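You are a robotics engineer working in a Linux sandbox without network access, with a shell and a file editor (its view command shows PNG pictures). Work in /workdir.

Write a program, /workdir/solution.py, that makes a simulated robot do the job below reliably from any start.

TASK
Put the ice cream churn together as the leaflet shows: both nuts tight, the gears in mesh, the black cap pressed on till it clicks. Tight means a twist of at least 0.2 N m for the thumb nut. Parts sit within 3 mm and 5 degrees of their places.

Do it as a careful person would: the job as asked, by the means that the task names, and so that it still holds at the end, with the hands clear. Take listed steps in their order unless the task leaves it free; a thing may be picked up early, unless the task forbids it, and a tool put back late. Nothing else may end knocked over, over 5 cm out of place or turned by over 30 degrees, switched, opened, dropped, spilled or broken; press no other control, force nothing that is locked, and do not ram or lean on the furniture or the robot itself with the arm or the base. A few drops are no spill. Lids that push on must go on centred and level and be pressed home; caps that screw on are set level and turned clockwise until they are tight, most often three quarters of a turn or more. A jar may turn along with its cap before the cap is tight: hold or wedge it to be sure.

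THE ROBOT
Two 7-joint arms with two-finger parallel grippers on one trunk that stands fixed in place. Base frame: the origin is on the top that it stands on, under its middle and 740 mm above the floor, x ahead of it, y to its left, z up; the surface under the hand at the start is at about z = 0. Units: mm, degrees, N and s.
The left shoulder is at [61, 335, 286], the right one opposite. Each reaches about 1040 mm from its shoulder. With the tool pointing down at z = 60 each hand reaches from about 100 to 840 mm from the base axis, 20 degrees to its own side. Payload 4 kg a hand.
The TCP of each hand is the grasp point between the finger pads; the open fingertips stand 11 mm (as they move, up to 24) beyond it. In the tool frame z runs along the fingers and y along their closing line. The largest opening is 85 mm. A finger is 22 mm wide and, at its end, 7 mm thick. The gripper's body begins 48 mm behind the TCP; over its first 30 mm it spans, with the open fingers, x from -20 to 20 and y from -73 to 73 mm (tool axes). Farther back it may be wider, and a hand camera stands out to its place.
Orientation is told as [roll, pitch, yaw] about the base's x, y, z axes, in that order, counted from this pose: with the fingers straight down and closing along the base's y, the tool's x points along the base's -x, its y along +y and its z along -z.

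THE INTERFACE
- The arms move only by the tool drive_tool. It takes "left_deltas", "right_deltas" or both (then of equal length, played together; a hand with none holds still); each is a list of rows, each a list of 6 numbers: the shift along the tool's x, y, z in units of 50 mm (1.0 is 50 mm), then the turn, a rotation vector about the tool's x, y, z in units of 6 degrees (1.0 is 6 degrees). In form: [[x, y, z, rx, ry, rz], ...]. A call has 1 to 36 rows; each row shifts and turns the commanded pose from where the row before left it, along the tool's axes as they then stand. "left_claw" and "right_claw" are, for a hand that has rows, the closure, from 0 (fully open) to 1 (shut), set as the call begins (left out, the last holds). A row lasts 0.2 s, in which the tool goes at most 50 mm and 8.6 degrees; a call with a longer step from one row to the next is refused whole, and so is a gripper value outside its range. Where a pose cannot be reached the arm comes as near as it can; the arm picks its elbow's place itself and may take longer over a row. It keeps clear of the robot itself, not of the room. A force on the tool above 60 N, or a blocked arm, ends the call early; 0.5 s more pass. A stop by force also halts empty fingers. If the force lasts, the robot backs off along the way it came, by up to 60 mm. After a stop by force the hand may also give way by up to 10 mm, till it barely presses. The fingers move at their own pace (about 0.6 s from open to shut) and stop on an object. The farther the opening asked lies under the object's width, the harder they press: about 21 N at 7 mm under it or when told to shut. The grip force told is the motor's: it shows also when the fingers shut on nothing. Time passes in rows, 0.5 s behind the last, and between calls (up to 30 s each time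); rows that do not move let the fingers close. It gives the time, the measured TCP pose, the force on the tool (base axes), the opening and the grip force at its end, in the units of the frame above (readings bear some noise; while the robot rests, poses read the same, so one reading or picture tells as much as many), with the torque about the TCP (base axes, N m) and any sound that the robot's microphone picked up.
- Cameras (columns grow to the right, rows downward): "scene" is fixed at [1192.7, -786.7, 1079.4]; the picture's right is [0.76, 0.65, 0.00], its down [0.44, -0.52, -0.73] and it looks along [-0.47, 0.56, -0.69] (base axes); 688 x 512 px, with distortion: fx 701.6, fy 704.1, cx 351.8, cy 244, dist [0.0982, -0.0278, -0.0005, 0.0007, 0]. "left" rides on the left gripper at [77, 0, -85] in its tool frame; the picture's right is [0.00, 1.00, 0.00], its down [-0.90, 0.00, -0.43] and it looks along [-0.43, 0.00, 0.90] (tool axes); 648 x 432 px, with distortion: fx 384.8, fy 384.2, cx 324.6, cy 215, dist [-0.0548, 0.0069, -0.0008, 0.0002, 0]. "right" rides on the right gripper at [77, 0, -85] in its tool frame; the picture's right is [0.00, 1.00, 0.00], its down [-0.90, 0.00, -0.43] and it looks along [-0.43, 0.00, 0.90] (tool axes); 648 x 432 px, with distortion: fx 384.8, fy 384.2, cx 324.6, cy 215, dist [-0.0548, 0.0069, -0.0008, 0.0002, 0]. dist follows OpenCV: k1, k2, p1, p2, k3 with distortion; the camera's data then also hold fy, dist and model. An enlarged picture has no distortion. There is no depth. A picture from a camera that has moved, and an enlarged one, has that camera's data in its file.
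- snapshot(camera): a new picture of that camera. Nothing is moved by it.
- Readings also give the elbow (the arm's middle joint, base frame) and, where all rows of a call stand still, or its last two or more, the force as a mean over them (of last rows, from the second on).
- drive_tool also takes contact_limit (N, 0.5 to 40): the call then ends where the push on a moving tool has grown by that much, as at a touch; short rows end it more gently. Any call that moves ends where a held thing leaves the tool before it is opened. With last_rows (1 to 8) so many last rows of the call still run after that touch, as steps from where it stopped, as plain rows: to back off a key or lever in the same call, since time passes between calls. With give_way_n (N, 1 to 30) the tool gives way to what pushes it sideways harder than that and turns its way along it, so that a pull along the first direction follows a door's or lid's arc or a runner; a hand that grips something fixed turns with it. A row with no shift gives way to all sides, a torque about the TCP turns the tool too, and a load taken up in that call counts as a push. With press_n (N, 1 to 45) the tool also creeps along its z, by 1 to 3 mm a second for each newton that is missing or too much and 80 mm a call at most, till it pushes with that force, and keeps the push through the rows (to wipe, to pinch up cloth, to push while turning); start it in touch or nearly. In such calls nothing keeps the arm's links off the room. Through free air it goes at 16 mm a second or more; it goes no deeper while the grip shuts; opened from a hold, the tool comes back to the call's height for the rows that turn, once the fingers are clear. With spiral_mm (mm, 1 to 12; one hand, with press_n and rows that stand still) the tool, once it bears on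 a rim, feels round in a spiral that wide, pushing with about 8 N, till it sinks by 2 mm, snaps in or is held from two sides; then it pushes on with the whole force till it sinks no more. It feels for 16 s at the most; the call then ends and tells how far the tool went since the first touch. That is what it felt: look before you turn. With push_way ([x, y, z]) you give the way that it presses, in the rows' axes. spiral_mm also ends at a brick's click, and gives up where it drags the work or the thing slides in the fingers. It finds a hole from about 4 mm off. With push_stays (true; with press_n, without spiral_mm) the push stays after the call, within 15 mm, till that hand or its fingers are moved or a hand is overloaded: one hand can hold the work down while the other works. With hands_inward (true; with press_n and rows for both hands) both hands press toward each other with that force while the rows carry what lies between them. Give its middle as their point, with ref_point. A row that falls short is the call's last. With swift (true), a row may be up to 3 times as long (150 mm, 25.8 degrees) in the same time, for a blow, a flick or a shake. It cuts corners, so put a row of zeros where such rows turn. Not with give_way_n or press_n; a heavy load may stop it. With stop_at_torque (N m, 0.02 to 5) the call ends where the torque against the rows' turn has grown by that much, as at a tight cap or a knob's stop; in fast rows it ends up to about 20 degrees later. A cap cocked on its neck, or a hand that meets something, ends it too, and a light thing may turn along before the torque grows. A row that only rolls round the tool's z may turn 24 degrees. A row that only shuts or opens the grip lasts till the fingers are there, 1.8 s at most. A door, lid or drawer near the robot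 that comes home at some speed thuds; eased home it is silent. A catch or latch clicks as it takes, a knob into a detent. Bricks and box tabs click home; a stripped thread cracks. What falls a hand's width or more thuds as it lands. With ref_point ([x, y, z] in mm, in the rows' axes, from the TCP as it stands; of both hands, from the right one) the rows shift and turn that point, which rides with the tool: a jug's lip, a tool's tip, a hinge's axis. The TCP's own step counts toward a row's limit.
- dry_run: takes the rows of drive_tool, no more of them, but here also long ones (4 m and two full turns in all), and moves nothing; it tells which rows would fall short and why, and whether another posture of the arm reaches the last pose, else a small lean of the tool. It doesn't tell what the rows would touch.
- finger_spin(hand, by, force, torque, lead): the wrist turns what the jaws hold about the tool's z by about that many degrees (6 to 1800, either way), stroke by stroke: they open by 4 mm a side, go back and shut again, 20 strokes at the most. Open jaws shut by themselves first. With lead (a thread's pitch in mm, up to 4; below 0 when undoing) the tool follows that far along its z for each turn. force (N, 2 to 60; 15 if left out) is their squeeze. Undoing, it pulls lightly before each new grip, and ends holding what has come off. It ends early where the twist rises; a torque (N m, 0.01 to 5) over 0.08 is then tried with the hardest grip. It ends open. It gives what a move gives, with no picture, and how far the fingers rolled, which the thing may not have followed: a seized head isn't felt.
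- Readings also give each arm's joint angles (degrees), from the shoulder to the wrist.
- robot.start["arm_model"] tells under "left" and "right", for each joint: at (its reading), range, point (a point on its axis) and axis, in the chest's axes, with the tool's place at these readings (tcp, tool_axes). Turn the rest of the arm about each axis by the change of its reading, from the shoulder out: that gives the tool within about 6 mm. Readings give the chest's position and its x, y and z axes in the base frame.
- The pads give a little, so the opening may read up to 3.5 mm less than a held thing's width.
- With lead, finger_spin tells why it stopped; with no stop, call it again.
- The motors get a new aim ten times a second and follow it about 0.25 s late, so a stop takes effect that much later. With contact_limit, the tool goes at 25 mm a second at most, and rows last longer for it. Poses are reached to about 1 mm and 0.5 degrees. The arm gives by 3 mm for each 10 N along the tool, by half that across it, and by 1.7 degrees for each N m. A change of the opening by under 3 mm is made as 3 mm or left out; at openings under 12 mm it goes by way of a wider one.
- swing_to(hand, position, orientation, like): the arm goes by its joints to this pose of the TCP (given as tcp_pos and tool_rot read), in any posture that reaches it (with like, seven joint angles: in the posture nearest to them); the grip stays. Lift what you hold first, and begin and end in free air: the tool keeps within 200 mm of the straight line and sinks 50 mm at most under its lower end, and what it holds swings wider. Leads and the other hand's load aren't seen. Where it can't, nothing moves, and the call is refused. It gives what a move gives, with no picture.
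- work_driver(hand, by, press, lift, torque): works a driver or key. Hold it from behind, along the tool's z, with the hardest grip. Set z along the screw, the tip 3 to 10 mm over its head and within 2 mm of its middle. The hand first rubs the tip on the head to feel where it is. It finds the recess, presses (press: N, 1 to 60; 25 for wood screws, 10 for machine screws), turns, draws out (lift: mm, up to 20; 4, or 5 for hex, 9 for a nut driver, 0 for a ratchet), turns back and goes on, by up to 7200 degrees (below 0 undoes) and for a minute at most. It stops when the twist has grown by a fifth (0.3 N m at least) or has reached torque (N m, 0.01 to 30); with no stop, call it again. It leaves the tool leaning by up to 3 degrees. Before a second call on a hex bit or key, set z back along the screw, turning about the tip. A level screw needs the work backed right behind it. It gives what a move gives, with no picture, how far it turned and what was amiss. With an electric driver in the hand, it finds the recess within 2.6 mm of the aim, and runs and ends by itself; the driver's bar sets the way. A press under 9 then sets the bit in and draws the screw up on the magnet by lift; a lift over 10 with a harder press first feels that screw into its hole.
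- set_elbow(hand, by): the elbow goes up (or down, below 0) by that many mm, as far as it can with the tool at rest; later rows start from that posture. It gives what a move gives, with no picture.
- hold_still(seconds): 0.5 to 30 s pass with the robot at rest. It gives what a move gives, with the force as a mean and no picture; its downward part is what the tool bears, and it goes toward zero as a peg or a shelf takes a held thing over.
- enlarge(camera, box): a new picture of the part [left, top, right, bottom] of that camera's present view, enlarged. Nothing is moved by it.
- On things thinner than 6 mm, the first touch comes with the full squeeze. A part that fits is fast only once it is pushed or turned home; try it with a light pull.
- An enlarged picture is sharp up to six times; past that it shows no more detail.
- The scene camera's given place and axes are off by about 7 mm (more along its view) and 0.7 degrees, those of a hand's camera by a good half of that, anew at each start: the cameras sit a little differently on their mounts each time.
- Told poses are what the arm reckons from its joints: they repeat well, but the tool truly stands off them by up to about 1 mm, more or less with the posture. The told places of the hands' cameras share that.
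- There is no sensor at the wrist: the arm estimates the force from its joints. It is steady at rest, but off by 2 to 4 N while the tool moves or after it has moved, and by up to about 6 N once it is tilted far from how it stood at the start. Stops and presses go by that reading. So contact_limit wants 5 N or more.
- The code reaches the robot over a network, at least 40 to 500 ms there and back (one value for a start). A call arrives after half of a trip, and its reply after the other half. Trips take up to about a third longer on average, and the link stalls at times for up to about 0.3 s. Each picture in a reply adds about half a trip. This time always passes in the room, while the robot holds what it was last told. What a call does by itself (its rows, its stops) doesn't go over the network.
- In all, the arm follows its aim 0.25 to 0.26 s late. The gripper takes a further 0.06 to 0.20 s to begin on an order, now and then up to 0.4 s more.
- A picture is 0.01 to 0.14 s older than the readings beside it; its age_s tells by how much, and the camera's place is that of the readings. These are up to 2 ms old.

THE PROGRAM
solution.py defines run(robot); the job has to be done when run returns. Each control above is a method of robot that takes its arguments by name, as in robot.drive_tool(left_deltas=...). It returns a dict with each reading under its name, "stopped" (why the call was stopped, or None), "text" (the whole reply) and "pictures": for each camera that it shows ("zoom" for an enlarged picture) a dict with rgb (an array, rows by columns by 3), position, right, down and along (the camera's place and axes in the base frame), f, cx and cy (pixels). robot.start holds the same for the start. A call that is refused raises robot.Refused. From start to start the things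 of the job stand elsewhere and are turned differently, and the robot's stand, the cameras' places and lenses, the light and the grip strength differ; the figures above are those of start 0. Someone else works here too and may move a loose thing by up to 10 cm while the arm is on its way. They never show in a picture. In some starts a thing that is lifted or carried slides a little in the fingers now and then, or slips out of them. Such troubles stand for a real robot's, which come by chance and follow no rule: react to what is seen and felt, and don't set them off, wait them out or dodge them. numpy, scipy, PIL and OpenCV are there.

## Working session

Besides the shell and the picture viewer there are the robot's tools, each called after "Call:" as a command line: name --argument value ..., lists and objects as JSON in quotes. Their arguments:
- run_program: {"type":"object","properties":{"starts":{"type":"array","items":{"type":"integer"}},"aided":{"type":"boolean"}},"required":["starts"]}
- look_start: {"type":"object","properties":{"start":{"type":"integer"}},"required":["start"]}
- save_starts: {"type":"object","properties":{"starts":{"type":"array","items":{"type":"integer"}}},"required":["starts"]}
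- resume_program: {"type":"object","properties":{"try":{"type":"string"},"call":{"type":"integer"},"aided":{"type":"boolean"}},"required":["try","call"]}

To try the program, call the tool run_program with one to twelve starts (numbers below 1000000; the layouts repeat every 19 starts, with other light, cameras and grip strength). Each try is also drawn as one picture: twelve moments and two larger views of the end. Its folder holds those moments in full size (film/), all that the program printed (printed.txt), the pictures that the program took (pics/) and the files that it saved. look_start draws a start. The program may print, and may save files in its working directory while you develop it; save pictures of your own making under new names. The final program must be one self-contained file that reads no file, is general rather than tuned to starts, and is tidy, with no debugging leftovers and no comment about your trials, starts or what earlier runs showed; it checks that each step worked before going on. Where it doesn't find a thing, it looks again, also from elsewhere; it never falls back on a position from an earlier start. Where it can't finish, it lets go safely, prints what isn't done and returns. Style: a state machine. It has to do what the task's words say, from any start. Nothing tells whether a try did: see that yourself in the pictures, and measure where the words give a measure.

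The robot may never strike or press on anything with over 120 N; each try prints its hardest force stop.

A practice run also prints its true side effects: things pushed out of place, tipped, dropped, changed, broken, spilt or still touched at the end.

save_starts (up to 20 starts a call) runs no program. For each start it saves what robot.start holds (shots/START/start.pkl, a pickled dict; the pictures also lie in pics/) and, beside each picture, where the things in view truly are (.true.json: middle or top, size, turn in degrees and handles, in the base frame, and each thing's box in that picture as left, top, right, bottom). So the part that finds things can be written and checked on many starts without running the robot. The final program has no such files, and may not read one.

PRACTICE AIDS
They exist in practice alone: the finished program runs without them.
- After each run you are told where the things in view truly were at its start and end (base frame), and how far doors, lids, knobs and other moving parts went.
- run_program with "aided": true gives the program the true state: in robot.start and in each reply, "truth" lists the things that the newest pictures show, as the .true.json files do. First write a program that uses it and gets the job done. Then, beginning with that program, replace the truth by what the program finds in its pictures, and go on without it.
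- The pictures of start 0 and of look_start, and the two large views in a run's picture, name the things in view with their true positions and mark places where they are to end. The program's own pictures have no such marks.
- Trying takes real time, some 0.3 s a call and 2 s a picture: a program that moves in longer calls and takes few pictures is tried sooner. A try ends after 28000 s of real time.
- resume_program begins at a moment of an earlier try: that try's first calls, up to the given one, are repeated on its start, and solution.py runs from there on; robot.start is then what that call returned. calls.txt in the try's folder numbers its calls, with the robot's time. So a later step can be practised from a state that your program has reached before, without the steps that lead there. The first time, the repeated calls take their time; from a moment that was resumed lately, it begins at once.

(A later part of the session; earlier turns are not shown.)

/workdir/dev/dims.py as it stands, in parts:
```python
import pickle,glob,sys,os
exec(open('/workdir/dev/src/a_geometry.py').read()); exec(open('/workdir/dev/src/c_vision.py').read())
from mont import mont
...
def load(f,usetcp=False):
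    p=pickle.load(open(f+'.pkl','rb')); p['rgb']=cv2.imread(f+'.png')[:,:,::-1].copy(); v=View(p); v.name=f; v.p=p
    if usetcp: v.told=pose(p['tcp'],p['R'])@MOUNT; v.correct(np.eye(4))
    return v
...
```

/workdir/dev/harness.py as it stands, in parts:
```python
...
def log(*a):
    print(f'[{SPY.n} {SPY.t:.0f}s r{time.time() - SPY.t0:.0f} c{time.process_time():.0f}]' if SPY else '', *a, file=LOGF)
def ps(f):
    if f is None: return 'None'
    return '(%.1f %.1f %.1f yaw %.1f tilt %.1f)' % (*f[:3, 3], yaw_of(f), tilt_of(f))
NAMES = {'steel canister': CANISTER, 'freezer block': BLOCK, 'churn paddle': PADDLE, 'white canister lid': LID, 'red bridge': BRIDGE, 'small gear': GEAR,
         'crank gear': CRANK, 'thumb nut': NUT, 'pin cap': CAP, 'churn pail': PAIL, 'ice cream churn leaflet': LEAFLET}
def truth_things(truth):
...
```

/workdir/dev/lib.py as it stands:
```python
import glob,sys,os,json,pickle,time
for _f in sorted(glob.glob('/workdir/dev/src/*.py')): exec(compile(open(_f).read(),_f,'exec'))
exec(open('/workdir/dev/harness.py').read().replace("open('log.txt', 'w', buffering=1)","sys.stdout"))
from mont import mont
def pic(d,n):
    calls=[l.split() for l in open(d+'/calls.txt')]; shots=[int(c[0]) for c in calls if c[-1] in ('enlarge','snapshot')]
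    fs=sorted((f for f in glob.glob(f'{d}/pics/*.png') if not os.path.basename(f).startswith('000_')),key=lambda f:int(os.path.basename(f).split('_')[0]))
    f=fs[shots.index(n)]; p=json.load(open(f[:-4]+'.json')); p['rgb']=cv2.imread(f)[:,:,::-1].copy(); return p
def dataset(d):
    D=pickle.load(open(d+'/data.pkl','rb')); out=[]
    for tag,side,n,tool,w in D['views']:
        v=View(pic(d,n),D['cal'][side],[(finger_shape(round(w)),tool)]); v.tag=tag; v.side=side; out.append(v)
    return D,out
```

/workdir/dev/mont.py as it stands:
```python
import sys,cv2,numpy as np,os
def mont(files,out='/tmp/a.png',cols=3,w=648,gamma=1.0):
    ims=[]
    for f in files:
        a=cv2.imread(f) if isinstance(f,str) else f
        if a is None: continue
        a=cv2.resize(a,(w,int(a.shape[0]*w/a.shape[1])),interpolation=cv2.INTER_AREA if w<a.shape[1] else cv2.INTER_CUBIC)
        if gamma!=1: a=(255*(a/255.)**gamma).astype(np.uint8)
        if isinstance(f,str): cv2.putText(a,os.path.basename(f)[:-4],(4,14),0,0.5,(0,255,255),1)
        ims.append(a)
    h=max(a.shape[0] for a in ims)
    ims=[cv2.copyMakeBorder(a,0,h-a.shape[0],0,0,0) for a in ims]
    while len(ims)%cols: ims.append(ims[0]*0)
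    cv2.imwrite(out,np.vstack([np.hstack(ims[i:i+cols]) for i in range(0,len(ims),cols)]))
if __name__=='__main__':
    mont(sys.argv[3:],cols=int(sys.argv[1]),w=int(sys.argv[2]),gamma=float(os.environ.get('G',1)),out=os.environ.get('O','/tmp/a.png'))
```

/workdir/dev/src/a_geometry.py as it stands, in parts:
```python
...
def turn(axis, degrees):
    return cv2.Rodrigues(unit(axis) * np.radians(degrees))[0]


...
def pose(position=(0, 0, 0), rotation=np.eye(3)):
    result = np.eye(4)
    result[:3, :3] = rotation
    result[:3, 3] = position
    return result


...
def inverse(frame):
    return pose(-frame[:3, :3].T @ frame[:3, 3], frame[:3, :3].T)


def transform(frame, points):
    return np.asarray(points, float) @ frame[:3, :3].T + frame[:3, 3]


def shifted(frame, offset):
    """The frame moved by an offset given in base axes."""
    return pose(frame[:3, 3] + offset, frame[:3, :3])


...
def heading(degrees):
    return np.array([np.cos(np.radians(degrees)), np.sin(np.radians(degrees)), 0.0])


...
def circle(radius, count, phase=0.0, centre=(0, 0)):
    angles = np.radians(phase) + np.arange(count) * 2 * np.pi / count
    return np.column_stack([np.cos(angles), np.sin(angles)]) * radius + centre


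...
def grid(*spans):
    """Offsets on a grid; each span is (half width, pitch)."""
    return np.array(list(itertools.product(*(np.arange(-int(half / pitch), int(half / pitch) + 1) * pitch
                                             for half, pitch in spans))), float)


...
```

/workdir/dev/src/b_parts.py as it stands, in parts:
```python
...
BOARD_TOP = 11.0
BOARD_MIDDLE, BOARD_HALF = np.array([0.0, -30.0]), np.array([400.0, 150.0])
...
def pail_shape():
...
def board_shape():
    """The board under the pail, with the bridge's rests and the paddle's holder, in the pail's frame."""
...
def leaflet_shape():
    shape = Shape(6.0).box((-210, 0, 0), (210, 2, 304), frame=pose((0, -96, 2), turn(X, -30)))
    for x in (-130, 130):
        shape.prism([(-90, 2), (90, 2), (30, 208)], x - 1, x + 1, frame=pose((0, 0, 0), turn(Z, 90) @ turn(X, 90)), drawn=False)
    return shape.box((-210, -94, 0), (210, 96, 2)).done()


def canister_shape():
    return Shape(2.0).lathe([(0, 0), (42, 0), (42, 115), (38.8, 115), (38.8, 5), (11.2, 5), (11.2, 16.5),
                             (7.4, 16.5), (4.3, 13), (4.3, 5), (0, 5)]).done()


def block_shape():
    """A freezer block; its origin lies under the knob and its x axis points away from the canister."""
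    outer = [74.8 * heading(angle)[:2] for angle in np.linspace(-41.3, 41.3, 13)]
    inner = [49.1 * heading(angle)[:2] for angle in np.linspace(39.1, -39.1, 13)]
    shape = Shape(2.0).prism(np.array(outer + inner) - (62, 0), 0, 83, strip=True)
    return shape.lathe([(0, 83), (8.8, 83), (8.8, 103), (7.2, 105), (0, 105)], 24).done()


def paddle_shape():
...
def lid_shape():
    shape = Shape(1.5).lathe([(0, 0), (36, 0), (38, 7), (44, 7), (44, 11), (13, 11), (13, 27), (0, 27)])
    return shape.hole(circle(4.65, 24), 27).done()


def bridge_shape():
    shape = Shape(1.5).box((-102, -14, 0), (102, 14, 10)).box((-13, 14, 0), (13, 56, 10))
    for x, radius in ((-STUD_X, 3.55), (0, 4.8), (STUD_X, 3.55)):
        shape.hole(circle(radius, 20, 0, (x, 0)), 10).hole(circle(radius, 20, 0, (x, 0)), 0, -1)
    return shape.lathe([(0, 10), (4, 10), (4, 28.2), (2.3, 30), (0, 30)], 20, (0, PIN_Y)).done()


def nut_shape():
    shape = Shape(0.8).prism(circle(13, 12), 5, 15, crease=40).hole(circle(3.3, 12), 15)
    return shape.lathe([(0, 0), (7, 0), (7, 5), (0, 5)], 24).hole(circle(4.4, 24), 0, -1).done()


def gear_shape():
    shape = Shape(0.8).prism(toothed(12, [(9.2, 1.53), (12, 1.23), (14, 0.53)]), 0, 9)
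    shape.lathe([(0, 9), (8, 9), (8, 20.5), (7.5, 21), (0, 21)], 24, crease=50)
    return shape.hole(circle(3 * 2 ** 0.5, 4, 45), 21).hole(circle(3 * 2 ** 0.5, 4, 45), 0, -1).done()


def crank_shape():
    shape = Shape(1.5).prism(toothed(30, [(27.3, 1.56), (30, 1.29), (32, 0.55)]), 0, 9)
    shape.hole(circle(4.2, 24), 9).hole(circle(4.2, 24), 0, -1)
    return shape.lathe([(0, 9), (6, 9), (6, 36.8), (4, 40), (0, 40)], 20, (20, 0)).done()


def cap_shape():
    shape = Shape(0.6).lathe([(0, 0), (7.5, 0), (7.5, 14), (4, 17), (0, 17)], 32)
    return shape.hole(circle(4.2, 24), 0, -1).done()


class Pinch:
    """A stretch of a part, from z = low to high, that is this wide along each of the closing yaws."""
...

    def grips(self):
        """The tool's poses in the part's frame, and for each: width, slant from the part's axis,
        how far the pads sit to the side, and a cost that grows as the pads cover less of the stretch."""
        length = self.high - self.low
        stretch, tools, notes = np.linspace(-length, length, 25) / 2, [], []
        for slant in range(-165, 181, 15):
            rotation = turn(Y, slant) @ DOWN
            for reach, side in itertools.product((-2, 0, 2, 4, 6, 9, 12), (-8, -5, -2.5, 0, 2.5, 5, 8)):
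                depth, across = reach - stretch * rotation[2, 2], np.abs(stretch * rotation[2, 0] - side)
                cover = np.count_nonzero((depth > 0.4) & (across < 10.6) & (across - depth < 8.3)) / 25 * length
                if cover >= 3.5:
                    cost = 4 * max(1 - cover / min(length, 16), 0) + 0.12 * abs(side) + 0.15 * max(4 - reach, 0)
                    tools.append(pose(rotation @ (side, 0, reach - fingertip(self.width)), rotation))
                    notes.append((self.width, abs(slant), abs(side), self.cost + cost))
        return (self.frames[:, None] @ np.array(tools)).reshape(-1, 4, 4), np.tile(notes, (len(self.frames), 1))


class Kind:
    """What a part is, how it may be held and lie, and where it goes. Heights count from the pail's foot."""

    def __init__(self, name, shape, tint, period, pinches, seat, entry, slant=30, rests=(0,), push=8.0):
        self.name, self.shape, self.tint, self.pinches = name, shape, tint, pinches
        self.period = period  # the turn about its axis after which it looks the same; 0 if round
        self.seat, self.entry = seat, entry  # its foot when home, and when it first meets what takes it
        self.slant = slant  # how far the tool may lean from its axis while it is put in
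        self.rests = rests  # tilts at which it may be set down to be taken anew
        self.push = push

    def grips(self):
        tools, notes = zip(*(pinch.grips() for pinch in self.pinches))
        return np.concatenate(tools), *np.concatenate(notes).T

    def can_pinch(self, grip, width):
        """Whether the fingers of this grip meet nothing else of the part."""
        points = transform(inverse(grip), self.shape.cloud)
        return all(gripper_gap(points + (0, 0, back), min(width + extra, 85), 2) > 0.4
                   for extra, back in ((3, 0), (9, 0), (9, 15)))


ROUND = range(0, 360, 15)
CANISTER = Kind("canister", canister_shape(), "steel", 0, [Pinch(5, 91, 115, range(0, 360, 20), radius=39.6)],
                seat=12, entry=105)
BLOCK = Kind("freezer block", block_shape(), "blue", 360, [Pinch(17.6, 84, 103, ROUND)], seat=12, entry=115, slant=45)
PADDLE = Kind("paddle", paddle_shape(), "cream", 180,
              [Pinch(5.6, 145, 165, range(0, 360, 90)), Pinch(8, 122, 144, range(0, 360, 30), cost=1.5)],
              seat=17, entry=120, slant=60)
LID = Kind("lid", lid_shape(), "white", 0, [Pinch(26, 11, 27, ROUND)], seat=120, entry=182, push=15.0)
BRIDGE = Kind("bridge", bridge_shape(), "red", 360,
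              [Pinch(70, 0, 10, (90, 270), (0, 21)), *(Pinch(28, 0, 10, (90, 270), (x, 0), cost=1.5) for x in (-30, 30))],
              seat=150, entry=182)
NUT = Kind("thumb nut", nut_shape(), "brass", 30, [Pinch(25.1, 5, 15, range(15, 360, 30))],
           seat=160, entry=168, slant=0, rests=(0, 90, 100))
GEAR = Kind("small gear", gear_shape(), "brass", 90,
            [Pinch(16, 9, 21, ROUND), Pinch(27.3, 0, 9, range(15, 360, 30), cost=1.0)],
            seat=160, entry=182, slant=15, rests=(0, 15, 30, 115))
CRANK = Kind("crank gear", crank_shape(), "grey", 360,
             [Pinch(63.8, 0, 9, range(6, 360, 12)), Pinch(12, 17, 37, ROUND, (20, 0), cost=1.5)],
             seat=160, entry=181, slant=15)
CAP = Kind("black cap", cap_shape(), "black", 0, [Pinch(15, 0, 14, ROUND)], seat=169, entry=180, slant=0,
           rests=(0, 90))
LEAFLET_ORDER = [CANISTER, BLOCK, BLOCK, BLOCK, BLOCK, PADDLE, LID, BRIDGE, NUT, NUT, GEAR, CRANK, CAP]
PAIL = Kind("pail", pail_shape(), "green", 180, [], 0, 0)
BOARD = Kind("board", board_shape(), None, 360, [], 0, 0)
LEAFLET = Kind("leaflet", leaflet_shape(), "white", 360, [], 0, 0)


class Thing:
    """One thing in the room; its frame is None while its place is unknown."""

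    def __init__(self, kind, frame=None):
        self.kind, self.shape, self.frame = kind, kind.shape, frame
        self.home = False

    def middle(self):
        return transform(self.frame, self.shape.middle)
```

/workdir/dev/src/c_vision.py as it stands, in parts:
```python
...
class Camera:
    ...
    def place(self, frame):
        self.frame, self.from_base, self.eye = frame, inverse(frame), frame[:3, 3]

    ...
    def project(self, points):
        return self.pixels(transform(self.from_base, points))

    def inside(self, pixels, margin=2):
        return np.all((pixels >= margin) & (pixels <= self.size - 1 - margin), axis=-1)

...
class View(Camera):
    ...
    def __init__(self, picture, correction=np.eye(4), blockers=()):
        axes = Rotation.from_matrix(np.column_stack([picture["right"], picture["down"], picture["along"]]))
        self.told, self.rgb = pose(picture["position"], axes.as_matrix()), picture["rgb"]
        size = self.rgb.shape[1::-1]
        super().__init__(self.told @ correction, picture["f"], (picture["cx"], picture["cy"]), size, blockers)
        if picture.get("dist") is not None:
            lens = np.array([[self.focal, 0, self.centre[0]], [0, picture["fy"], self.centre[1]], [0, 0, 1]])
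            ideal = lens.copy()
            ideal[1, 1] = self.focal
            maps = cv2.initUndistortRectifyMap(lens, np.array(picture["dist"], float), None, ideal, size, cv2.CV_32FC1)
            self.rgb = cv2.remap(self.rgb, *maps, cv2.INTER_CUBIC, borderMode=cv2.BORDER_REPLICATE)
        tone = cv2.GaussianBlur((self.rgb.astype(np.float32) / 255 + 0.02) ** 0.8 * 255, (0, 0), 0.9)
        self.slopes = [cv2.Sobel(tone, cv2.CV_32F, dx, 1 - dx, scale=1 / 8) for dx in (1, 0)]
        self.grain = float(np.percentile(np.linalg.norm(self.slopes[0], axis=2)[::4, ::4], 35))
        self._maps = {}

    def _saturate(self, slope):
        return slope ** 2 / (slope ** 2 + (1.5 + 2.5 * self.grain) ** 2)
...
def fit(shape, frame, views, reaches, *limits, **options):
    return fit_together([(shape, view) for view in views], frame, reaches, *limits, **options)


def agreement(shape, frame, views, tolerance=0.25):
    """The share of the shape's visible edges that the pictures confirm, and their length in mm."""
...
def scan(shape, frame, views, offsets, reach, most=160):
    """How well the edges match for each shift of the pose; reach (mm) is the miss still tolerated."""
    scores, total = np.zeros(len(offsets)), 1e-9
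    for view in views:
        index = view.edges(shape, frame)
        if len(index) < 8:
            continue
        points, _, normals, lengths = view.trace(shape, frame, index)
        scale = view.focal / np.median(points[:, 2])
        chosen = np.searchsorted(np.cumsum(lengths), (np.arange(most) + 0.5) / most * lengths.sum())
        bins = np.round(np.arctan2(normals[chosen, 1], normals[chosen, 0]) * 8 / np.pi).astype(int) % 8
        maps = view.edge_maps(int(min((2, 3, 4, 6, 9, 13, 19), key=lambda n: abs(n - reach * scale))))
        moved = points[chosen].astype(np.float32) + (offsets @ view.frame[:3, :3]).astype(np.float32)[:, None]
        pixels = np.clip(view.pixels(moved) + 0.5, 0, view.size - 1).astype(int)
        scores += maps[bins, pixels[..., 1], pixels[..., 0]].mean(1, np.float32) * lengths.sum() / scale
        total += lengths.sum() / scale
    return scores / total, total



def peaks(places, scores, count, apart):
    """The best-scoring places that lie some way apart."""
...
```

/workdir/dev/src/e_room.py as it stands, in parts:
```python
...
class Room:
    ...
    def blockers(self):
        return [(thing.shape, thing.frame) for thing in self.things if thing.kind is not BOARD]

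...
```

View /tmp/a.png

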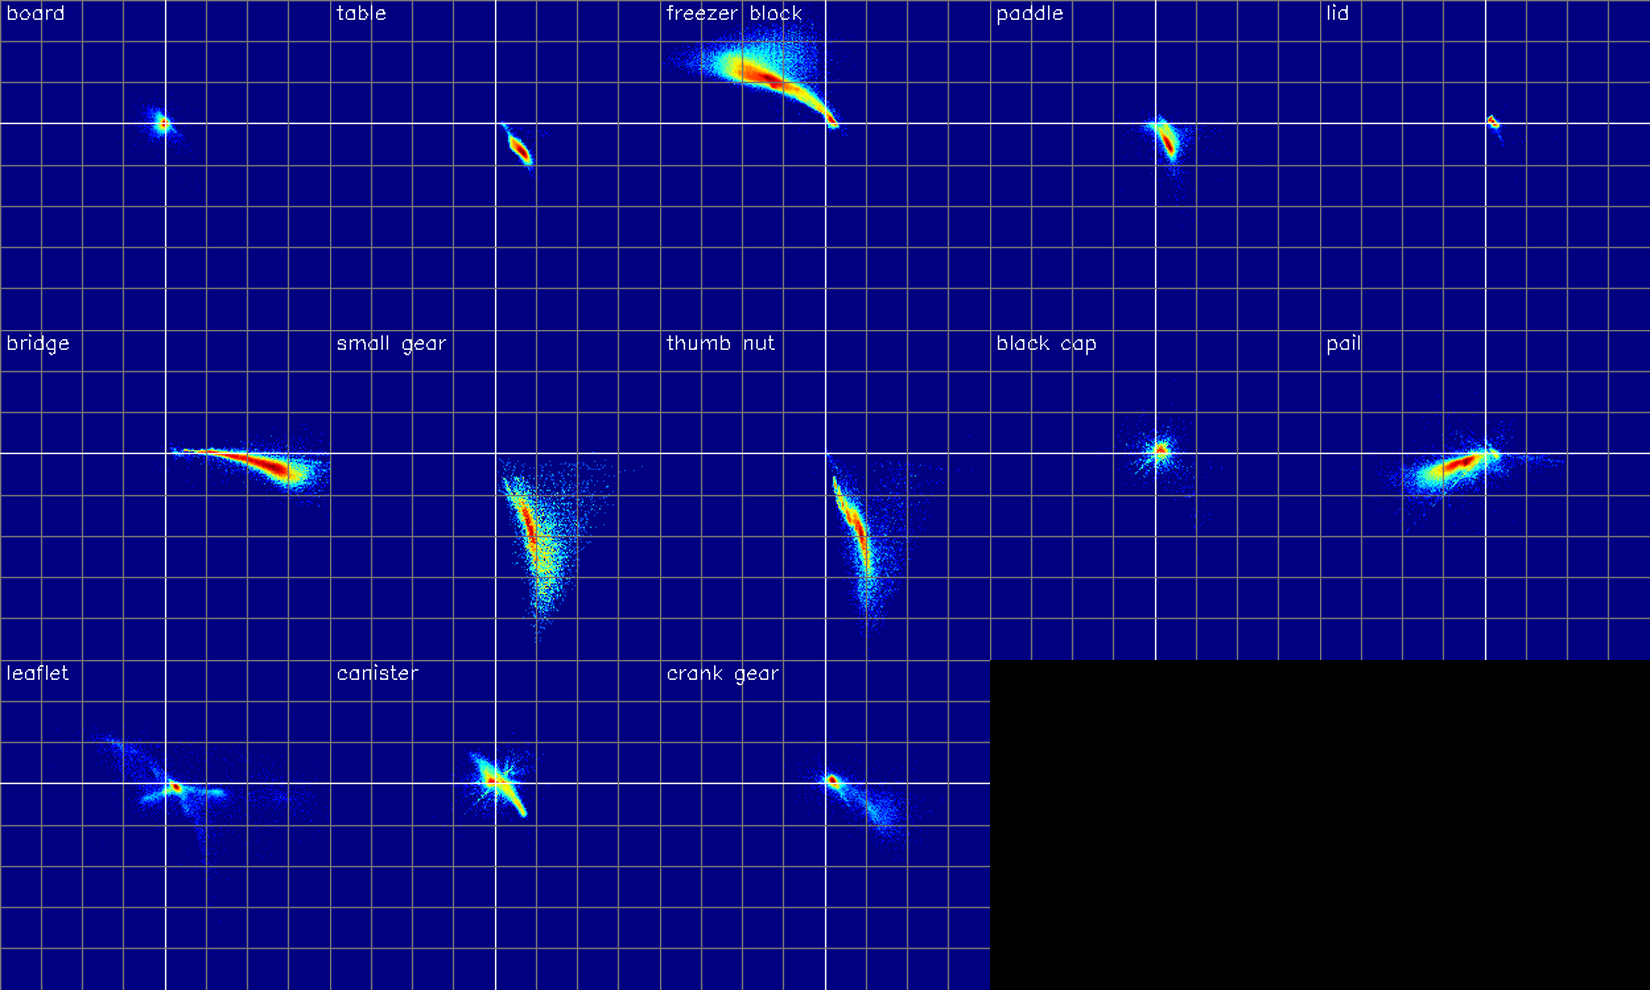

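```bash
cd /workdir/dev; cat > w3.py <<'E'
from lib import *
for s in range(19):
    tr=json.load(open(f'/workdir/shots/{s}/pics/000_scene.true.json'))['things']
    th=truth_things(tr); P=[t for t in th if t.kind is PAIL][0].frame
    L=[t for t in th if t.kind is LEAFLET]
    print(s,ps(P),[ps(inverse(P)@l.frame) for l in L],[(t['name'],np.round(t['centre'])[:2].tolist()) for t in tr if t['name'] not in NAMES])
print([t for t in tr if 'leaflet' in t['name']])
E
python3 w3.py | cut -c1-260
```

```text
0 (500.0 45.0 11.0 yaw 90.0 tilt 0.0) ['(26.0 264.0 -11.0 yaw -4.0 tilt 0.0)'] [('ice cream churn board', [530.0, 45.0])]
1 (550.0 45.0 11.0 yaw 90.0 tilt 0.0) ['(-29.0 271.0 -11.0 yaw -7.0 tilt 0.0)'] [('ice cream churn board', [580.0, 45.0])]
2 (550.0 45.0 11.0 yaw 90.0 tilt 0.0) ['(-106.0 249.0 -11.0 yaw -4.0 tilt 0.0)'] [('ice cream churn board', [580.0, 45.0])]
3 (500.0 -55.0 11.0 yaw 90.0 tilt 0.0) ['(47.0 288.0 -11.0 yaw 2.0 tilt 0.0)'] [('ice cream churn board', [530.0, -55.0])]
4 (550.0 -55.0 11.0 yaw 90.0 tilt 0.0) ['(15.0 293.0 -11.0 yaw -10.0 tilt 0.0)'] [('ice cream churn board', [580.0, -55.0])]
5 (500.0 45.0 11.0 yaw 90.0 tilt 0.0) ['(-0.0 303.0 -11.0 yaw 4.0 tilt 0.0)'] [('ice cream churn board', [530.0, 45.0])]
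6 (450.0 -5.0 11.0 yaw 90.0 tilt 0.0) ['(69.0 243.0 -11.0 yaw 2.0 tilt 0.0)'] [('ice cream churn board', [480.0, -5.0])]
7 (550.0 95.0 11.0 yaw 90.0 tilt 0.0) ['(-6.0 303.0 -11.0 yaw -4.0 tilt 0.0)'] [('ice cream churn board', [580.0, 95.0])]
8 (550.0 45.0 11.0 yaw 90.0 tilt 0.0) ['(-88.0 291.0 -11.0 yaw 6.0 tilt 0.0)'] [('ice cream churn board', [580.0, 45.0])]
9 (527.0 32.0 11.0 yaw 45.0 tilt 0.0) ['(53.0 262.3 -11.0 yaw 3.0 tilt 0.0)'] [('ice cream churn board', [548.0, 11.0])]
10 (500.0 45.0 11.0 yaw 90.0 tilt 0.0) ['(-39.0 253.0 -11.0 yaw 1.0 tilt 0.0)'] [('ice cream churn board', [530.0, 45.0])]
11 (500.0 -55.0 11.0 yaw 90.0 tilt 0.0) ['(30.0 283.0 -11.0 yaw 1.0 tilt 0.0)'] [('ice cream churn board', [530.0, -55.0])]
12 (550.0 45.0 11.0 yaw 90.0 tilt 0.0) ['(-39.0 260.0 -11.0 yaw -4.0 tilt 0.0)'] [('ice cream churn board', [580.0, 45.0])]
13 (527.0 32.0 11.0 yaw 45.0 tilt 0.0) ['(91.9 277.2 -11.0 yaw 4.0 tilt 0.0)'] [('ice cream churn board', [548.0, 11.0])]
14 (463.0 32.0 11.0 yaw 135.0 tilt 0.0) ['(18.4 281.4 -11.0 yaw 9.0 tilt 0.0)'] [('ice cream churn board', [484.0, 53.0])]
15 (527.0 32.0 11.0 yaw 45.0 tilt 0.0) [] [('ice cream churn board', [548.0, 11.0])]
16 (500.0 -5.0 11.0 yaw 90.0 tilt 0.0) ['(-20.0 280.0 -11.0 yaw -7.0 tilt 0.0)'] [('ice cream churn board', [530.0, -5.0])]
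17 (550.0 -5.0 11.0 yaw 90.0 tilt 0.0) ['(21.0 300.0 -11.0 yaw -12.0 tilt 0.0)'] [('ice cream churn board', [580.0, -5.0])]
18 (450.0 -5.0 11.0 yaw 90.0 tilt 0.0) ['(-42.0 283.0 -11.0 yaw -3.0 tilt 0.0)'] [('ice cream churn board', [480.0, -5.0])]
[{'name': 'ice cream churn leaflet', 'centre': [167.0, -47.0, 133.0], 'size': [420.0, 193.0, 265.0], 'yaw': 87.0, 'tilt': 0, 'foot_top_z': [0.0, 265.0], 'box': [117, 68, 323, 281]}]
```

```bash
cd /workdir/dev; python3 - <<'E'
import re
p='src/c_vision.py'; s=open(p).read()
s=s.replace('''        self._maps = {}

    def _saturate''','''        self.neutral = np.array([95.0, 101.0, 97.0])
        self._maps, self._tints, self._silhouettes = {}, {}, {}

    def silhouette(self, shape, frame):
        key = id(shape), frame.tobytes()
        if key not in self._silhouettes:
            mask = np.zeros(self.rgb.shape[:2], np.uint8)
            triangles = transform(self.from_base @ frame, shape.triangles)
            for corners in self.pixels(triangles[(triangles[..., 2] > 20).all(1)]).round().astype(np.int32):
                cv2.fillConvexPoly(mask, corners, 1)
            self._silhouettes[key] = cv2.dilate(mask, np.ones((5, 5), np.uint8)) > 0
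        return self._silhouettes[key]

    def unblocked(self):
        """The pixels that show none of the blockers."""
        return ~np.any([self.silhouette(*blocker) for blocker in self.blockers], axis=0)

    def balance(self, board):
        """Takes the board's colour for neutral, which evens out the light and the camera's cast."""
        samples = self.rgb[self.silhouette(BOARD.shape, board) & self.unblocked()]
        if len(samples) > 3000:
            self.neutral, self._tints = np.median(samples, 0), {}

    def tint(self, name):
        """The pixels of a named colour, as ones."""
        if not self._tints:
            light = cv2.GaussianBlur(self.rgb.astype(np.float32), (0, 0), 0.8) / self.neutral
            logs, bright = np.log(light + 0.06), light.max(2)
            red, blue = logs[..., 0] - logs[..., 1], logs[..., 2] - logs[..., 1]
            grey = (np.abs(red - 0.11) < 0.06) & (np.abs(blue - 0.02) < 0.075)
            self._tints = {"green": (red < -0.15) & (blue < 0), "blue": (blue > 0.22) & (red < -0.1),
                           "red": (red > 0.5) & (blue > -0.4), "brass": (red + blue < -0.17) & (red > 0.05),
                           "cream": (np.abs(red - 0.15) < 0.07) & (blue < -0.14) & (red + blue < -0.02),
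                           "white": grey & (bright > 1.5), "grey": grey & (bright > 0.4), "black": bright < 0.33,
                           "paper": (np.abs(red - 0.13) < 0.06) & (np.abs(blue + 0.04) < 0.07) & (bright > 0.8)}
        return self._tints[name].astype(np.float32)

    def _saturate''')
s=s.replace('''    return scores / total, total



def peaks''','''    return scores / total, total


def peaks''')
open(p,'w').write(s)
E
cat > src/d_finder.py <<'E'


# ---------------------------------------------------------------- finding things in pictures

TABLE_MIDDLE, TABLE_HALF = np.array([550.0, 0.0]), np.array([450.0, 690.0])


def off_board(board, points):
    """How far points lie beyond the board's edge, seen from above."""
    beyond = np.abs(transform(inverse(board), points)[..., :2] - BOARD_MIDDLE) - BOARD_HALF
    return np.linalg.norm(np.maximum(beyond, 0), axis=-1)


def seeds(kind, views, board, count):
    """Places on the table where the views agree on the kind's colour, the likeliest first."""
    height, radius = kind.spot
    pitch = max(radius / 3, 3.0)
    places = grid((TABLE_HALF[0], pitch), (TABLE_HALF[1], pitch), (0, 1)) + (*TABLE_MIDDLE, height + BOARD_TOP)
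    evidence, weight = np.zeros(len(places)), np.zeros(len(places))
    for view in views:
        size = (int(1.7 * radius * view.focal / (1.1 * view.eye[2] - height)) // 2 * 2 + 1,) * 2
        free, pixels = view.unblocked().astype(np.float32), view.project(places)
        seen = view.inside(pixels)
        columns, rows = pixels[seen].round().astype(int).T
        evidence[seen] += cv2.blur(free * view.tint(kind.tint), size)[rows, columns]
        weight[seen] += cv2.blur(free, size)[rows, columns]
    scores = evidence / (weight + 0.5)
    if board is not None:
        scores *= 0.4 + 0.6 * np.exp(-(off_board(board, places) / 90) ** 2)
    return peaks(places[scores > 0.08], scores[scores > 0.08], count, 2 * radius)


class Sighting:
    """A kind at a pose, and how well the views bear it out."""

    def __init__(self, kind, frame, views, tolerance):
        self.kind, self.frame = kind, frame
        self.match, self.length = agreement(kind.shape, frame, views, tolerance)
        self.merit = self.length * (1 - 0.6 * (1 - self.match) / max(self.match, 0.05))


def recognise(kind, place, views, spread, lies, levels=(0, BOARD_TOP, 21)):
    """The best sighting of a kind that lies in one of the given ways within spread of a place."""
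    shape = kind.shape
    pixel = np.median([np.linalg.norm(place - view.eye) / view.focal for view in views])
    reach = max(shape.radius / 14, 2 * pixel)
    offsets = np.vstack([grid((spread, reach), (spread, reach), (0, 1)) + (0, 0, level) for level in levels])
    guesses = []
    for rotation in lies:
        frame = pose((*(place - rotation @ shape.middle)[:2], -(shape.vertices @ rotation[2]).min()), rotation)
        scores, length = scan(shape, frame, views, offsets, reach)
        guesses.append((scores.max() * length ** 0.3, shifted(frame, offsets[scores.argmax()])))
    sightings = []
    for _, frame in sorted(guesses, key=lambda guess: -guess[0])[:8]:
        frame = fit(shape, frame, views, reach * np.array([1.3, 1, 0.7, 0.5, 0.3]), (10, 10, 4), (8, 8, 10))
        sightings.append(Sighting(kind, frame, views, 0.25))
    return max(sightings, key=lambda sighting: sighting.merit)
E
git mv 2>/dev/null; mv src/d_hand.py src/e_hand.py; mv src/e_room.py src/f_room.py
python3 - <<'E'
p='/workdir/dev/src/b_parts.py'; s=open(p).read()
i=s.index('class Kind:'); j=s.index('    def grips(self):\n        tools, notes = zip')
s=s[:i]+'''def lies(tilts, spins=(0,), step=20):
    """Rotations that tip a part's axis by each tilt toward every side, for each spin about that axis."""
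    rotations = []
    for tilt in tilts:
        sides = max(round(360 * np.sin(np.radians(tilt)) / step), 1)
        rotations += [turn(heading(side), tilt) @ turn(Z, spin) for side in np.arange(sides) * 360 / sides for spin in spins]
    return rotations


def fallen(spins):
    """Rotations that lay a part on its side, with each spin about its axis, pointing every way."""
    return [turn(Z, yaw) @ turn(X, 90) @ turn(Z, spin) for yaw in range(0, 360, 15) for spin in spins]


class Kind:
    """What a part is, how it may lie and be held, and where it goes. Heights count from the pail's foot."""

    def __init__(self, name, shape, tint, spot, usual, unusual=(), period=360, pinches=(), seat=0, entry=0,
                 slant=30, rests=(0,), push=8.0):
        self.name, self.shape, self.tint, self.pinches = name, shape, tint, pinches
        self.spot = spot  # the height and the radius of the patch that has its colour
        self.usual, self.unusual = usual, unusual  # the ways in which it may lie
        self.period = period  # the turn about its axis after which it looks the same; 0 if round
        self.seat, self.entry = seat, entry  # its foot when home, and when it first meets what takes it
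        self.slant = slant  # how far the tool may lean from its axis while it is put in
        self.rests = rests  # tilts at which it may be set down to be taken anew
        self.push = push

'''+s[j:]
i=s.index('ROUND = '); j=s.index('class Thing:')
s=s[:i]+'''ROUND = range(0, 360, 15)
ANY_TILT = range(0, 181, 20)
CANISTER = Kind("canister", canister_shape(), "black", (105, 24), lies((0, 12), step=10), fallen((0,)), 0,
                [Pinch(5, 91, 115, range(0, 360, 20), radius=39.6)], seat=12, entry=105)
BLOCK = Kind("freezer block", block_shape(), "blue", (55, 22), lies((0,), ROUND), fallen((0, 90, 180, 270)), 360,
             [Pinch(17.6, 84, 103, ROUND)], seat=12, entry=115, slant=45)
PADDLE = Kind("paddle", paddle_shape(), "cream", (65, 20), lies((0,), range(0, 180, 15)), fallen((0,)), 180,
              [Pinch(5.6, 145, 165, range(0, 360, 90)), Pinch(8, 122, 144, range(0, 360, 30), cost=1.5)],
              seat=17, entry=120, slant=60)
LID = Kind("lid", lid_shape(), "white", (10, 35), lies((0, 12), step=10), lies((150, 180)), 0,
           [Pinch(26, 11, 27, ROUND)], seat=120, entry=182, push=15.0)
BRIDGE = Kind("bridge", bridge_shape(), "red", (15, 28), lies((0,), range(0, 360, 6)), fallen((90, 180, 270)), 360,
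              [Pinch(70, 0, 10, (90, 270), (0, 21)), *(Pinch(28, 0, 10, (90, 270), (x, 0), cost=1.5) for x in (-30, 30))],
              seat=150, entry=182)
NUT = Kind("thumb nut", nut_shape(), "brass", (9, 11), lies(ANY_TILT), (), 30,
           [Pinch(25.1, 5, 15, range(15, 360, 30))], seat=160, entry=168, slant=0, rests=(0, 90, 100))
GEAR = Kind("small gear", gear_shape(), "brass", (9, 11), lies(ANY_TILT, (0, 15)), (), 90,
            [Pinch(16, 9, 21, ROUND), Pinch(27.3, 0, 9, range(15, 360, 30), cost=1.0)],
            seat=160, entry=182, slant=15, rests=(0, 15, 30, 115))
CRANK = Kind("crank gear", crank_shape(), "grey", (6, 26), lies((0, 16), range(0, 360, 20)),
             lies((140,), range(0, 360, 30)), 360,
             [Pinch(63.8, 0, 9, range(6, 360, 12)), Pinch(12, 17, 37, ROUND, (20, 0), cost=1.5)],
             seat=160, entry=181, slant=15)
CAP = Kind("black cap", cap_shape(), "black", (8, 7), lies((0, 20, 45, 70, 90, 110, 135, 160, 180)), (), 0,
           [Pinch(15, 0, 14, ROUND)], seat=169, entry=180, slant=0, rests=(0, 90))
LEAFLET_ORDER = [CANISTER, BLOCK, BLOCK, BLOCK, BLOCK, PADDLE, LID, BRIDGE, NUT, NUT, GEAR, CRANK, CAP]
PAIL = Kind("pail", pail_shape(), "green", (65, 70), lies((0,), range(0, 180, 10)), (), 180)
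BOARD = Kind("board", board_shape(), None, None, ())
LEAFLET = Kind("leaflet", leaflet_shape(), "paper", None, ())


'''+s[j:]
open(p,'w').write(s)
E
cat > f1.py <<'E'
from lib import *
KINDS={k.name:k for k in LEAFLET_ORDER+[PAIL,BOARD,LEAFLET]}
ims=[]
for s in map(int,sys.argv[1:]):
    D,vs=dataset(f'/workdir/runs/007_start{s}')
    th=[Thing(KINDS[n],f) for n,f in D['things']]
    W=[v for v in vs if v.tag=='wide']; own={v:v.blockers[:1] for v in W}
    known=[t for t in th if t.kind is LEAFLET]; board=None; line=[]
    for kind in [PAIL,BLOCK,BRIDGE,CANISTER,PADDLE,LID,CRANK,NUT,CAP]:
        for v in W:
            v.blockers=own[v]+[(t.shape,t.frame) for t in known if board is not None]
            if board is not None: v.balance(board)
        t0=time.time()
        S=np.array(seeds(kind,W,board,12))
        mine=[t for t in th if t.kind is kind or (kind is NUT and t.kind is GEAR)]
        r=[]
        for t in mine:
            d=np.linalg.norm((S-t.middle())[:,:2],axis=1) if len(S) else np.array([999])
            r.append(f'{d.argmin()}:{d.min():.0f}')
        line.append(kind.name[:6]+' '+','.join(r)+f'/{len(S)}')
        known+=mine
        if kind is PAIL: board=mine[0].frame
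    print(s,' | '.join(line))
E
time python3 f1.py 0 1 2 3 5 7 8 9 13 14 15 16
```

```text
0 pail 0:4/6 | freeze 0:10,6:18,1:32,2:19/12 | bridge 0:19/5 | canist 0:18/12 | paddle 0:17/4 | lid 0:4/11 | crank  0:7/12 | thumb  2:4,0:2,1:4/9 | black  3:0/12
1 pail 0:2/6 | freeze 0:14,4:22,7:21,1:22/12 | bridge 0:16/5 | canist 0:12/12 | paddle 1:23/3 | lid 0:8/4 | crank  0:3/12 | thumb  0:2,2:5,1:3/9 | black  9:2/12
2 pail 0:23/4 | freeze 0:10,2:2,3:31,1:16/12 | bridge 0:16/6 | canist 0:12/12 | paddle 2:157/12 | lid 0:8/4 | crank  0:6/12 | thumb  1:6,2:2,0:0/9 | black  10:2/12
3 pail 0:9/4 | freeze 4:8,0:23,1:25,2:18/12 | bridge 0:20/5 | canist 0:10/12 | paddle 0:23/2 | lid 0:3/4 | crank  0:8/12 | thumb  1:3,0:2,2:7/7 | black  4:179/12
5 pail 0:4/5 | freeze 2:10,0:18,3:25,1:18/12 | bridge 0:16/5 | canist 0:10/12 | paddle 1:17/5 | lid 0:10/12 | crank  0:11/12 | thumb  2:4,0:2,1:2/9 | black  11:231/12
7 pail 0:32/3 | freeze 3:22,0:20,1:23,2:13/12 | bridge 0:19/5 | canist 0:12/12 | paddle 0:20/5 | lid 0:8/2 | crank  0:3/12 | thumb  2:2,1:1,0:2/8 | black  2:3/12
8 pail 0:23/3 | freeze 0:14,3:11,2:24,1:15/12 | bridge 0:16/5 | canist 0:7/12 | paddle 1:17/12 | lid 0:7/12 | crank  0:8/12 | thumb  2:2,1:3,0:1/9 | black  4:507/12
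9 pail 0:28/4 | freeze 6:23,7:22,0:30,5:23/12 | bridge 0:17/5 | canist 0:10/12 | paddle 0:16/3 | lid 0:7/12 | crank  0:8/12 | thumb  1:1,0:4,2:5/9 | black  4:2/12
13 pail 0:15/4 | freeze 0:18,7:22,1:23,5:23/12 | bridge 0:17/4 | canist 0:7/12 | paddle 0:16/4 | lid 0:7/9 | crank  0:7/12 | thumb  2:4,0:6,1:5/8 | black  1:1/12
14 pail 0:19/5 | freeze 0:14,1:8,3:19,2:16/12 | bridge 0:19/5 | canist 0:15/12 | paddle 0:19/9 | lid 0:3/6 | crank  0:11/12 | thumb  2:1,1:4,0:1/12 | black  7:156/12
15 pail 0:9/4 | freeze 3:24,1:20,4:22,2:24/12 | bridge 0:17/5 | canist 0:23/7 | paddle 5:7/12 | lid 0:16/12 | crank  0:8/12 | thumb  3:9,1:1,0:3/9 | black  7:6/12
16 pail 0:6/4 | freeze 1:11,5:18,2:25,3:22/12 | bridge 0:12/5 | canist 0:15/12 | paddle 0:20/12 | lid 0:4/5 | crank  0:1/12 | thumb  0:4,2:4,1:3/7 | black  9:0/12
real	0m46.743s
user	0m54.482s
sys	0m1.371s
```

```bash
cd /workdir/dev; cat > f2.py <<'E'
from lib import *
KINDS={k.name:k for k in LEAFLET_ORDER+[PAIL,BOARD,LEAFLET]}
ims=[]
for s,tint,idx in ((2,'cream',(0,1,2)),(5,'black',(0,1,2)),(8,'black',(0,2,4))):
    D,vs=dataset(f'/workdir/runs/007_start{s}')
    th=[Thing(KINDS[n],f) for n,f in D['things']]
    W=[v for v in vs if v.tag=='wide']; board=[t for t in th if t.kind is BOARD][0].frame
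    for v in [W[i] for i in idx]:
        v.blockers=v.blockers+[(t.shape,t.frame) for t in th if t.kind not in (BOARD,CAP,PADDLE if tint=='cream' else None)]
        v.balance(board)
        im=v.rgb[:,:,::-1].copy(); im[~v.unblocked()]//=2; im[~v.unblocked(),0]+=60; im[(v.tint(tint)>0)&v.unblocked()]=(255,0,255)
        c=v.project([t for t in th if t.kind is CAP][0].middle()); cv2.circle(im,tuple(int(x) for x in c),18,(0,255,255))
        ims.append(im)
mont(ims,cols=3,w=648)
E
python3 f2.py
```

```text
(no output)
```

View /tmp/a.png

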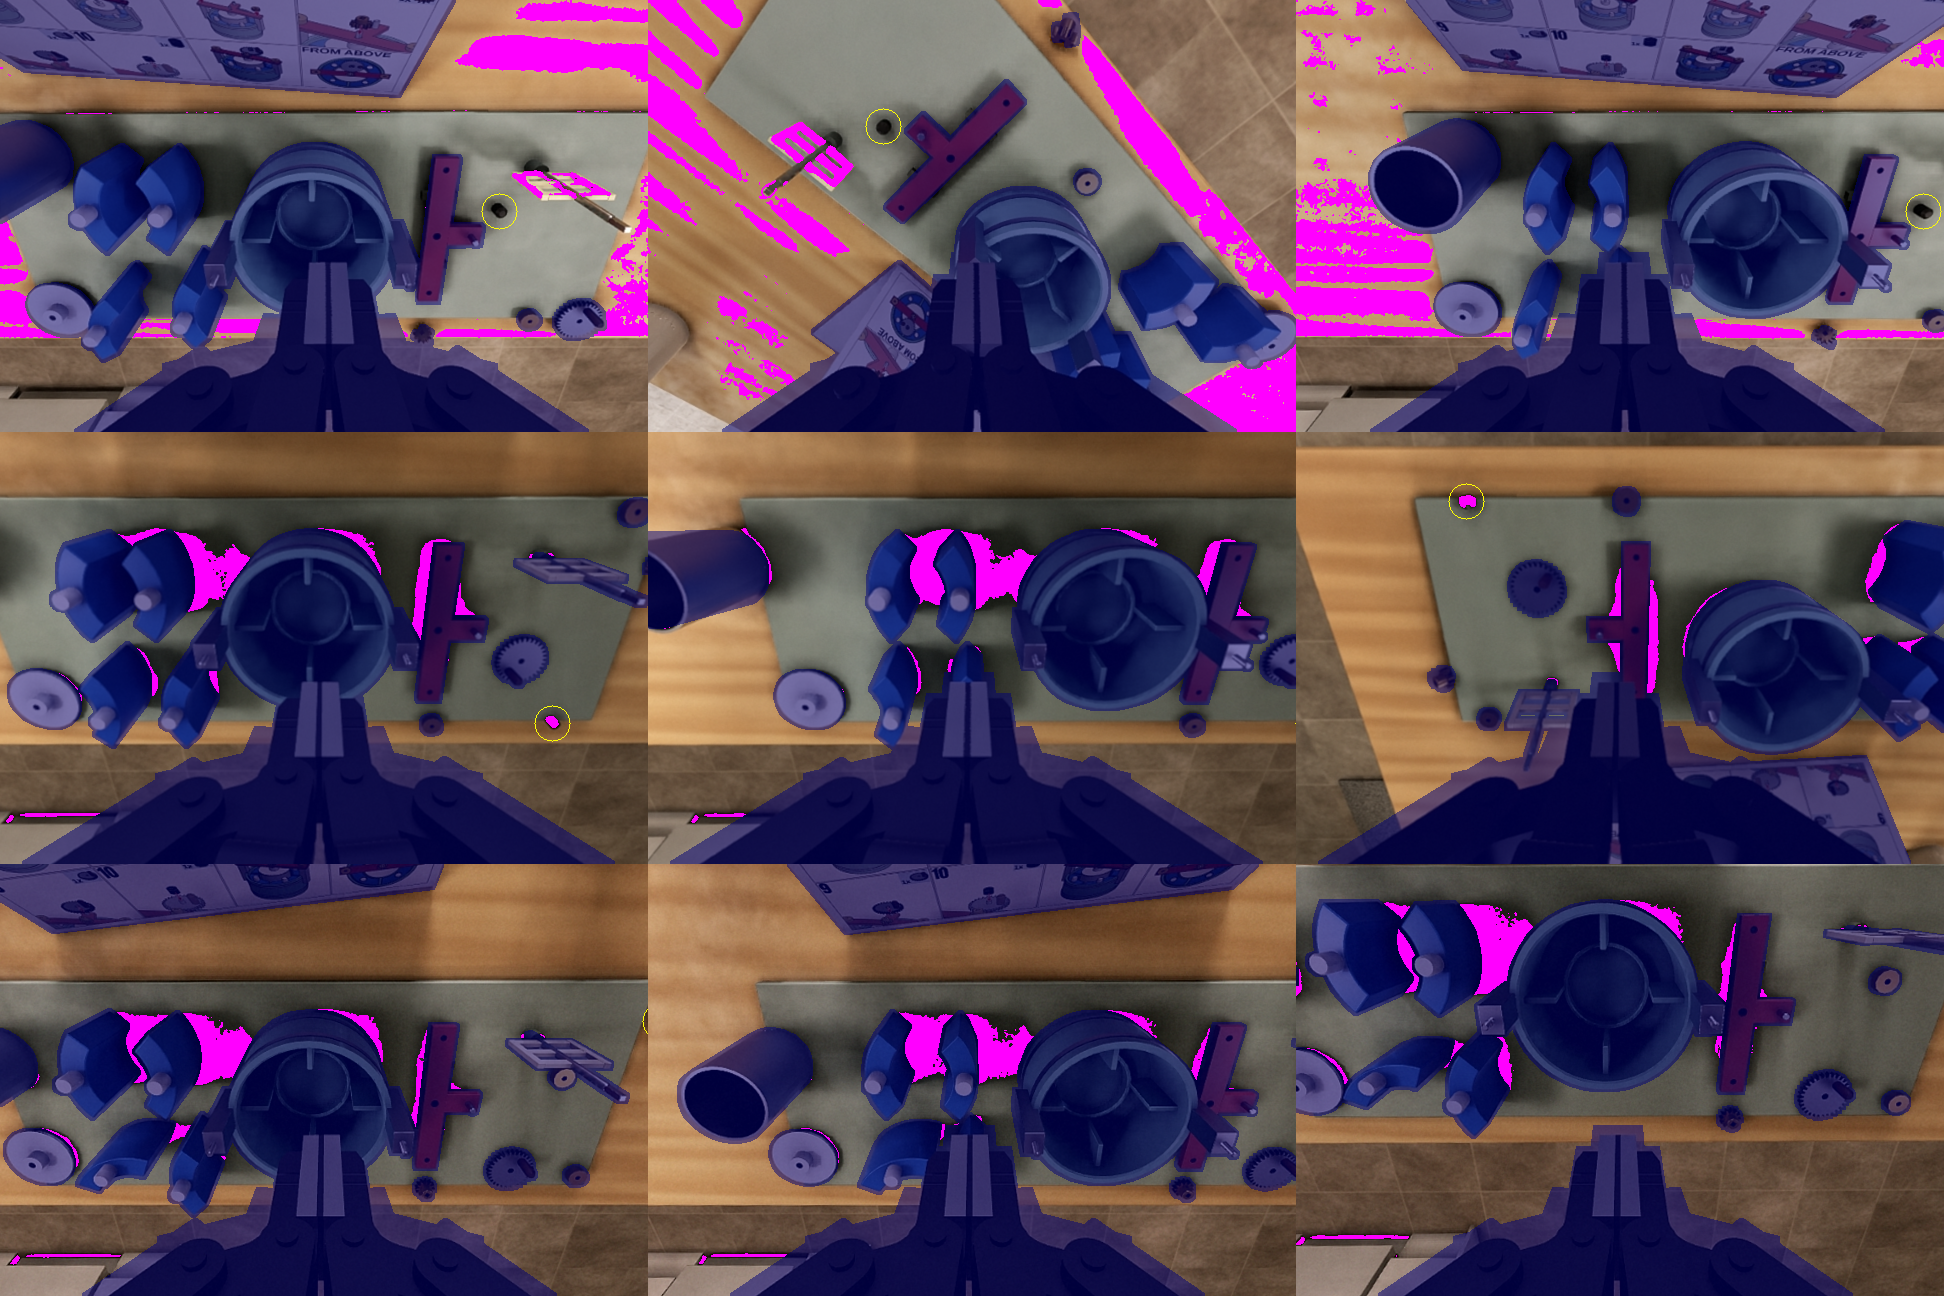

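```bash
cd /workdir/dev; python3 - <<'E'
p='src/c_vision.py'; s=open(p).read()
s=s.replace('''            self._tints = {"green"''','''            around = cv2.morphologyEx(bright, cv2.MORPH_CLOSE, np.ones((29, 29), np.uint8))
            self._tints = {"green"''')
s=s.replace('''"black": bright < 0.33,
''','''"dark": bright < 0.33,
                           "black": (bright < 0.45 * np.minimum(around, 1)) & (np.abs(red + blue) < 0.3) & (red < 0.3),
''')
open(p,'w').write(s)
p='src/b_parts.py'; s=open(p).read()
s=s.replace('canister_shape(), "black"','canister_shape(), "dark"')
open(p,'w').write(s)
p='src/d_finder.py'; s=open(p).read()
s=s.replace('''        evidence[seen] += cv2.blur(free * view.tint(kind.tint), size)[rows, columns]
''','''        tinted = free * view.tint(kind.tint)
        around = cv2.blur(tinted, (4 * size[0] + 1,) * 2) / (cv2.blur(free, (4 * size[0] + 1,) * 2) + 0.1)
        evidence[seen] += (cv2.blur(tinted, size) * (1 - around))[rows, columns]
''')
open(p,'w').write(s)
E
time python3 f1.py 0 1 2 3 5 7 8 9 13 14 15 16
```

```text
0 pail 0:4/6 | freeze 0:10,3:11,2:32,1:18/12 | bridge 0:19/5 | canist 0:11/12 | paddle 0:17/4 | lid 0:4/11 | crank  0:7/12 | thumb  2:4,0:2,1:4/9 | black  0:0/12
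1 pail 0:2/5 | freeze 3:16,4:20,7:21,0:14/12 | bridge 0:16/5 | canist 0:12/12 | paddle 1:23/3 | lid 0:8/4 | crank  0:3/11 | thumb  0:2,2:5,1:3/9 | black  0:2/12
2 pail 0:22/2 | freeze 2:10,1:15,3:31,0:16/12 | bridge 0:16/6 | canist 0:12/12 | paddle 10:23/12 | lid 0:8/4 | crank  0:6/12 | thumb  1:6,2:2,0:0/9 | black  0:2/12
3 pail 0:9/4 | freeze 1:15,0:13,3:27,5:19/12 | bridge 0:20/5 | canist 0:10/12 | paddle 0:23/2 | lid 0:3/4 | crank  0:8/11 | thumb  1:3,0:2,2:7/7 | black  0:2/12
5 pail 0:4/3 | freeze 3:10,1:11,2:32,0:25/12 | bridge 0:16/4 | canist 0:10/12 | paddle 1:17/4 | lid 0:10/12 | crank  0:11/12 | thumb  2:4,0:2,1:2/7 | black  0:1/12
7 pail 0:32/3 | freeze 3:22,1:17,0:23,4:26/12 | bridge 0:10/4 | canist 0:12/12 | paddle 0:20/4 | lid 0:8/2 | crank  0:3/12 | thumb  2:2,1:1,0:2/7 | black  0:3/12
8 pail 0:23/2 | freeze 2:16,3:1,1:31,4:16/12 | bridge 0:16/5 | canist 0:7/12 | paddle 1:17/12 | lid 0:7/12 | crank  0:8/12 | thumb  2:2,1:3,0:1/9 | black  1:2/12
9 pail 0:28/3 | freeze 3:24,0:20,1:30,4:27/12 | bridge 0:17/5 | canist 0:13/12 | paddle 0:16/3 | lid 0:7/12 | crank  0:8/9 | thumb  1:1,0:4,2:5/7 | black  0:2/12
13 pail 0:15/4 | freeze 2:12,1:20,0:29,5:28/12 | bridge 0:11/4 | canist 0:11/12 | paddle 0:16/4 | lid 0:7/8 | crank  0:7/12 | thumb  2:4,0:6,1:5/8 | black  0:1/12
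14 pail 0:19/5 | freeze 2:24,1:8,4:14,0:22/12 | bridge 0:10/5 | canist 0:15/12 | paddle 0:19/6 | lid 0:3/6 | crank  0:11/12 | thumb  2:1,1:4,0:1/12 | black  0:1/12
15 pail 0:9/4 | freeze 4:24,2:20,5:22,0:24/12 | bridge 0:17/4 | canist 0:23/7 | paddle 0:7/12 | lid 0:16/12 | crank  0:8/12 | thumb  3:9,1:1,0:3/8 | black  1:1/12
16 pail 0:6/3 | freeze 2:10,5:11,3:25,4:26/12 | bridge 0:12/5 | canist 0:15/12 | paddle 0:20/12 | lid 0:4/5 | crank  0:1/12 | thumb  0:4,2:4,1:3/7 | black  0:0/12
real	1m12.597s
user	1m25.420s
sys	0m1.379s
```

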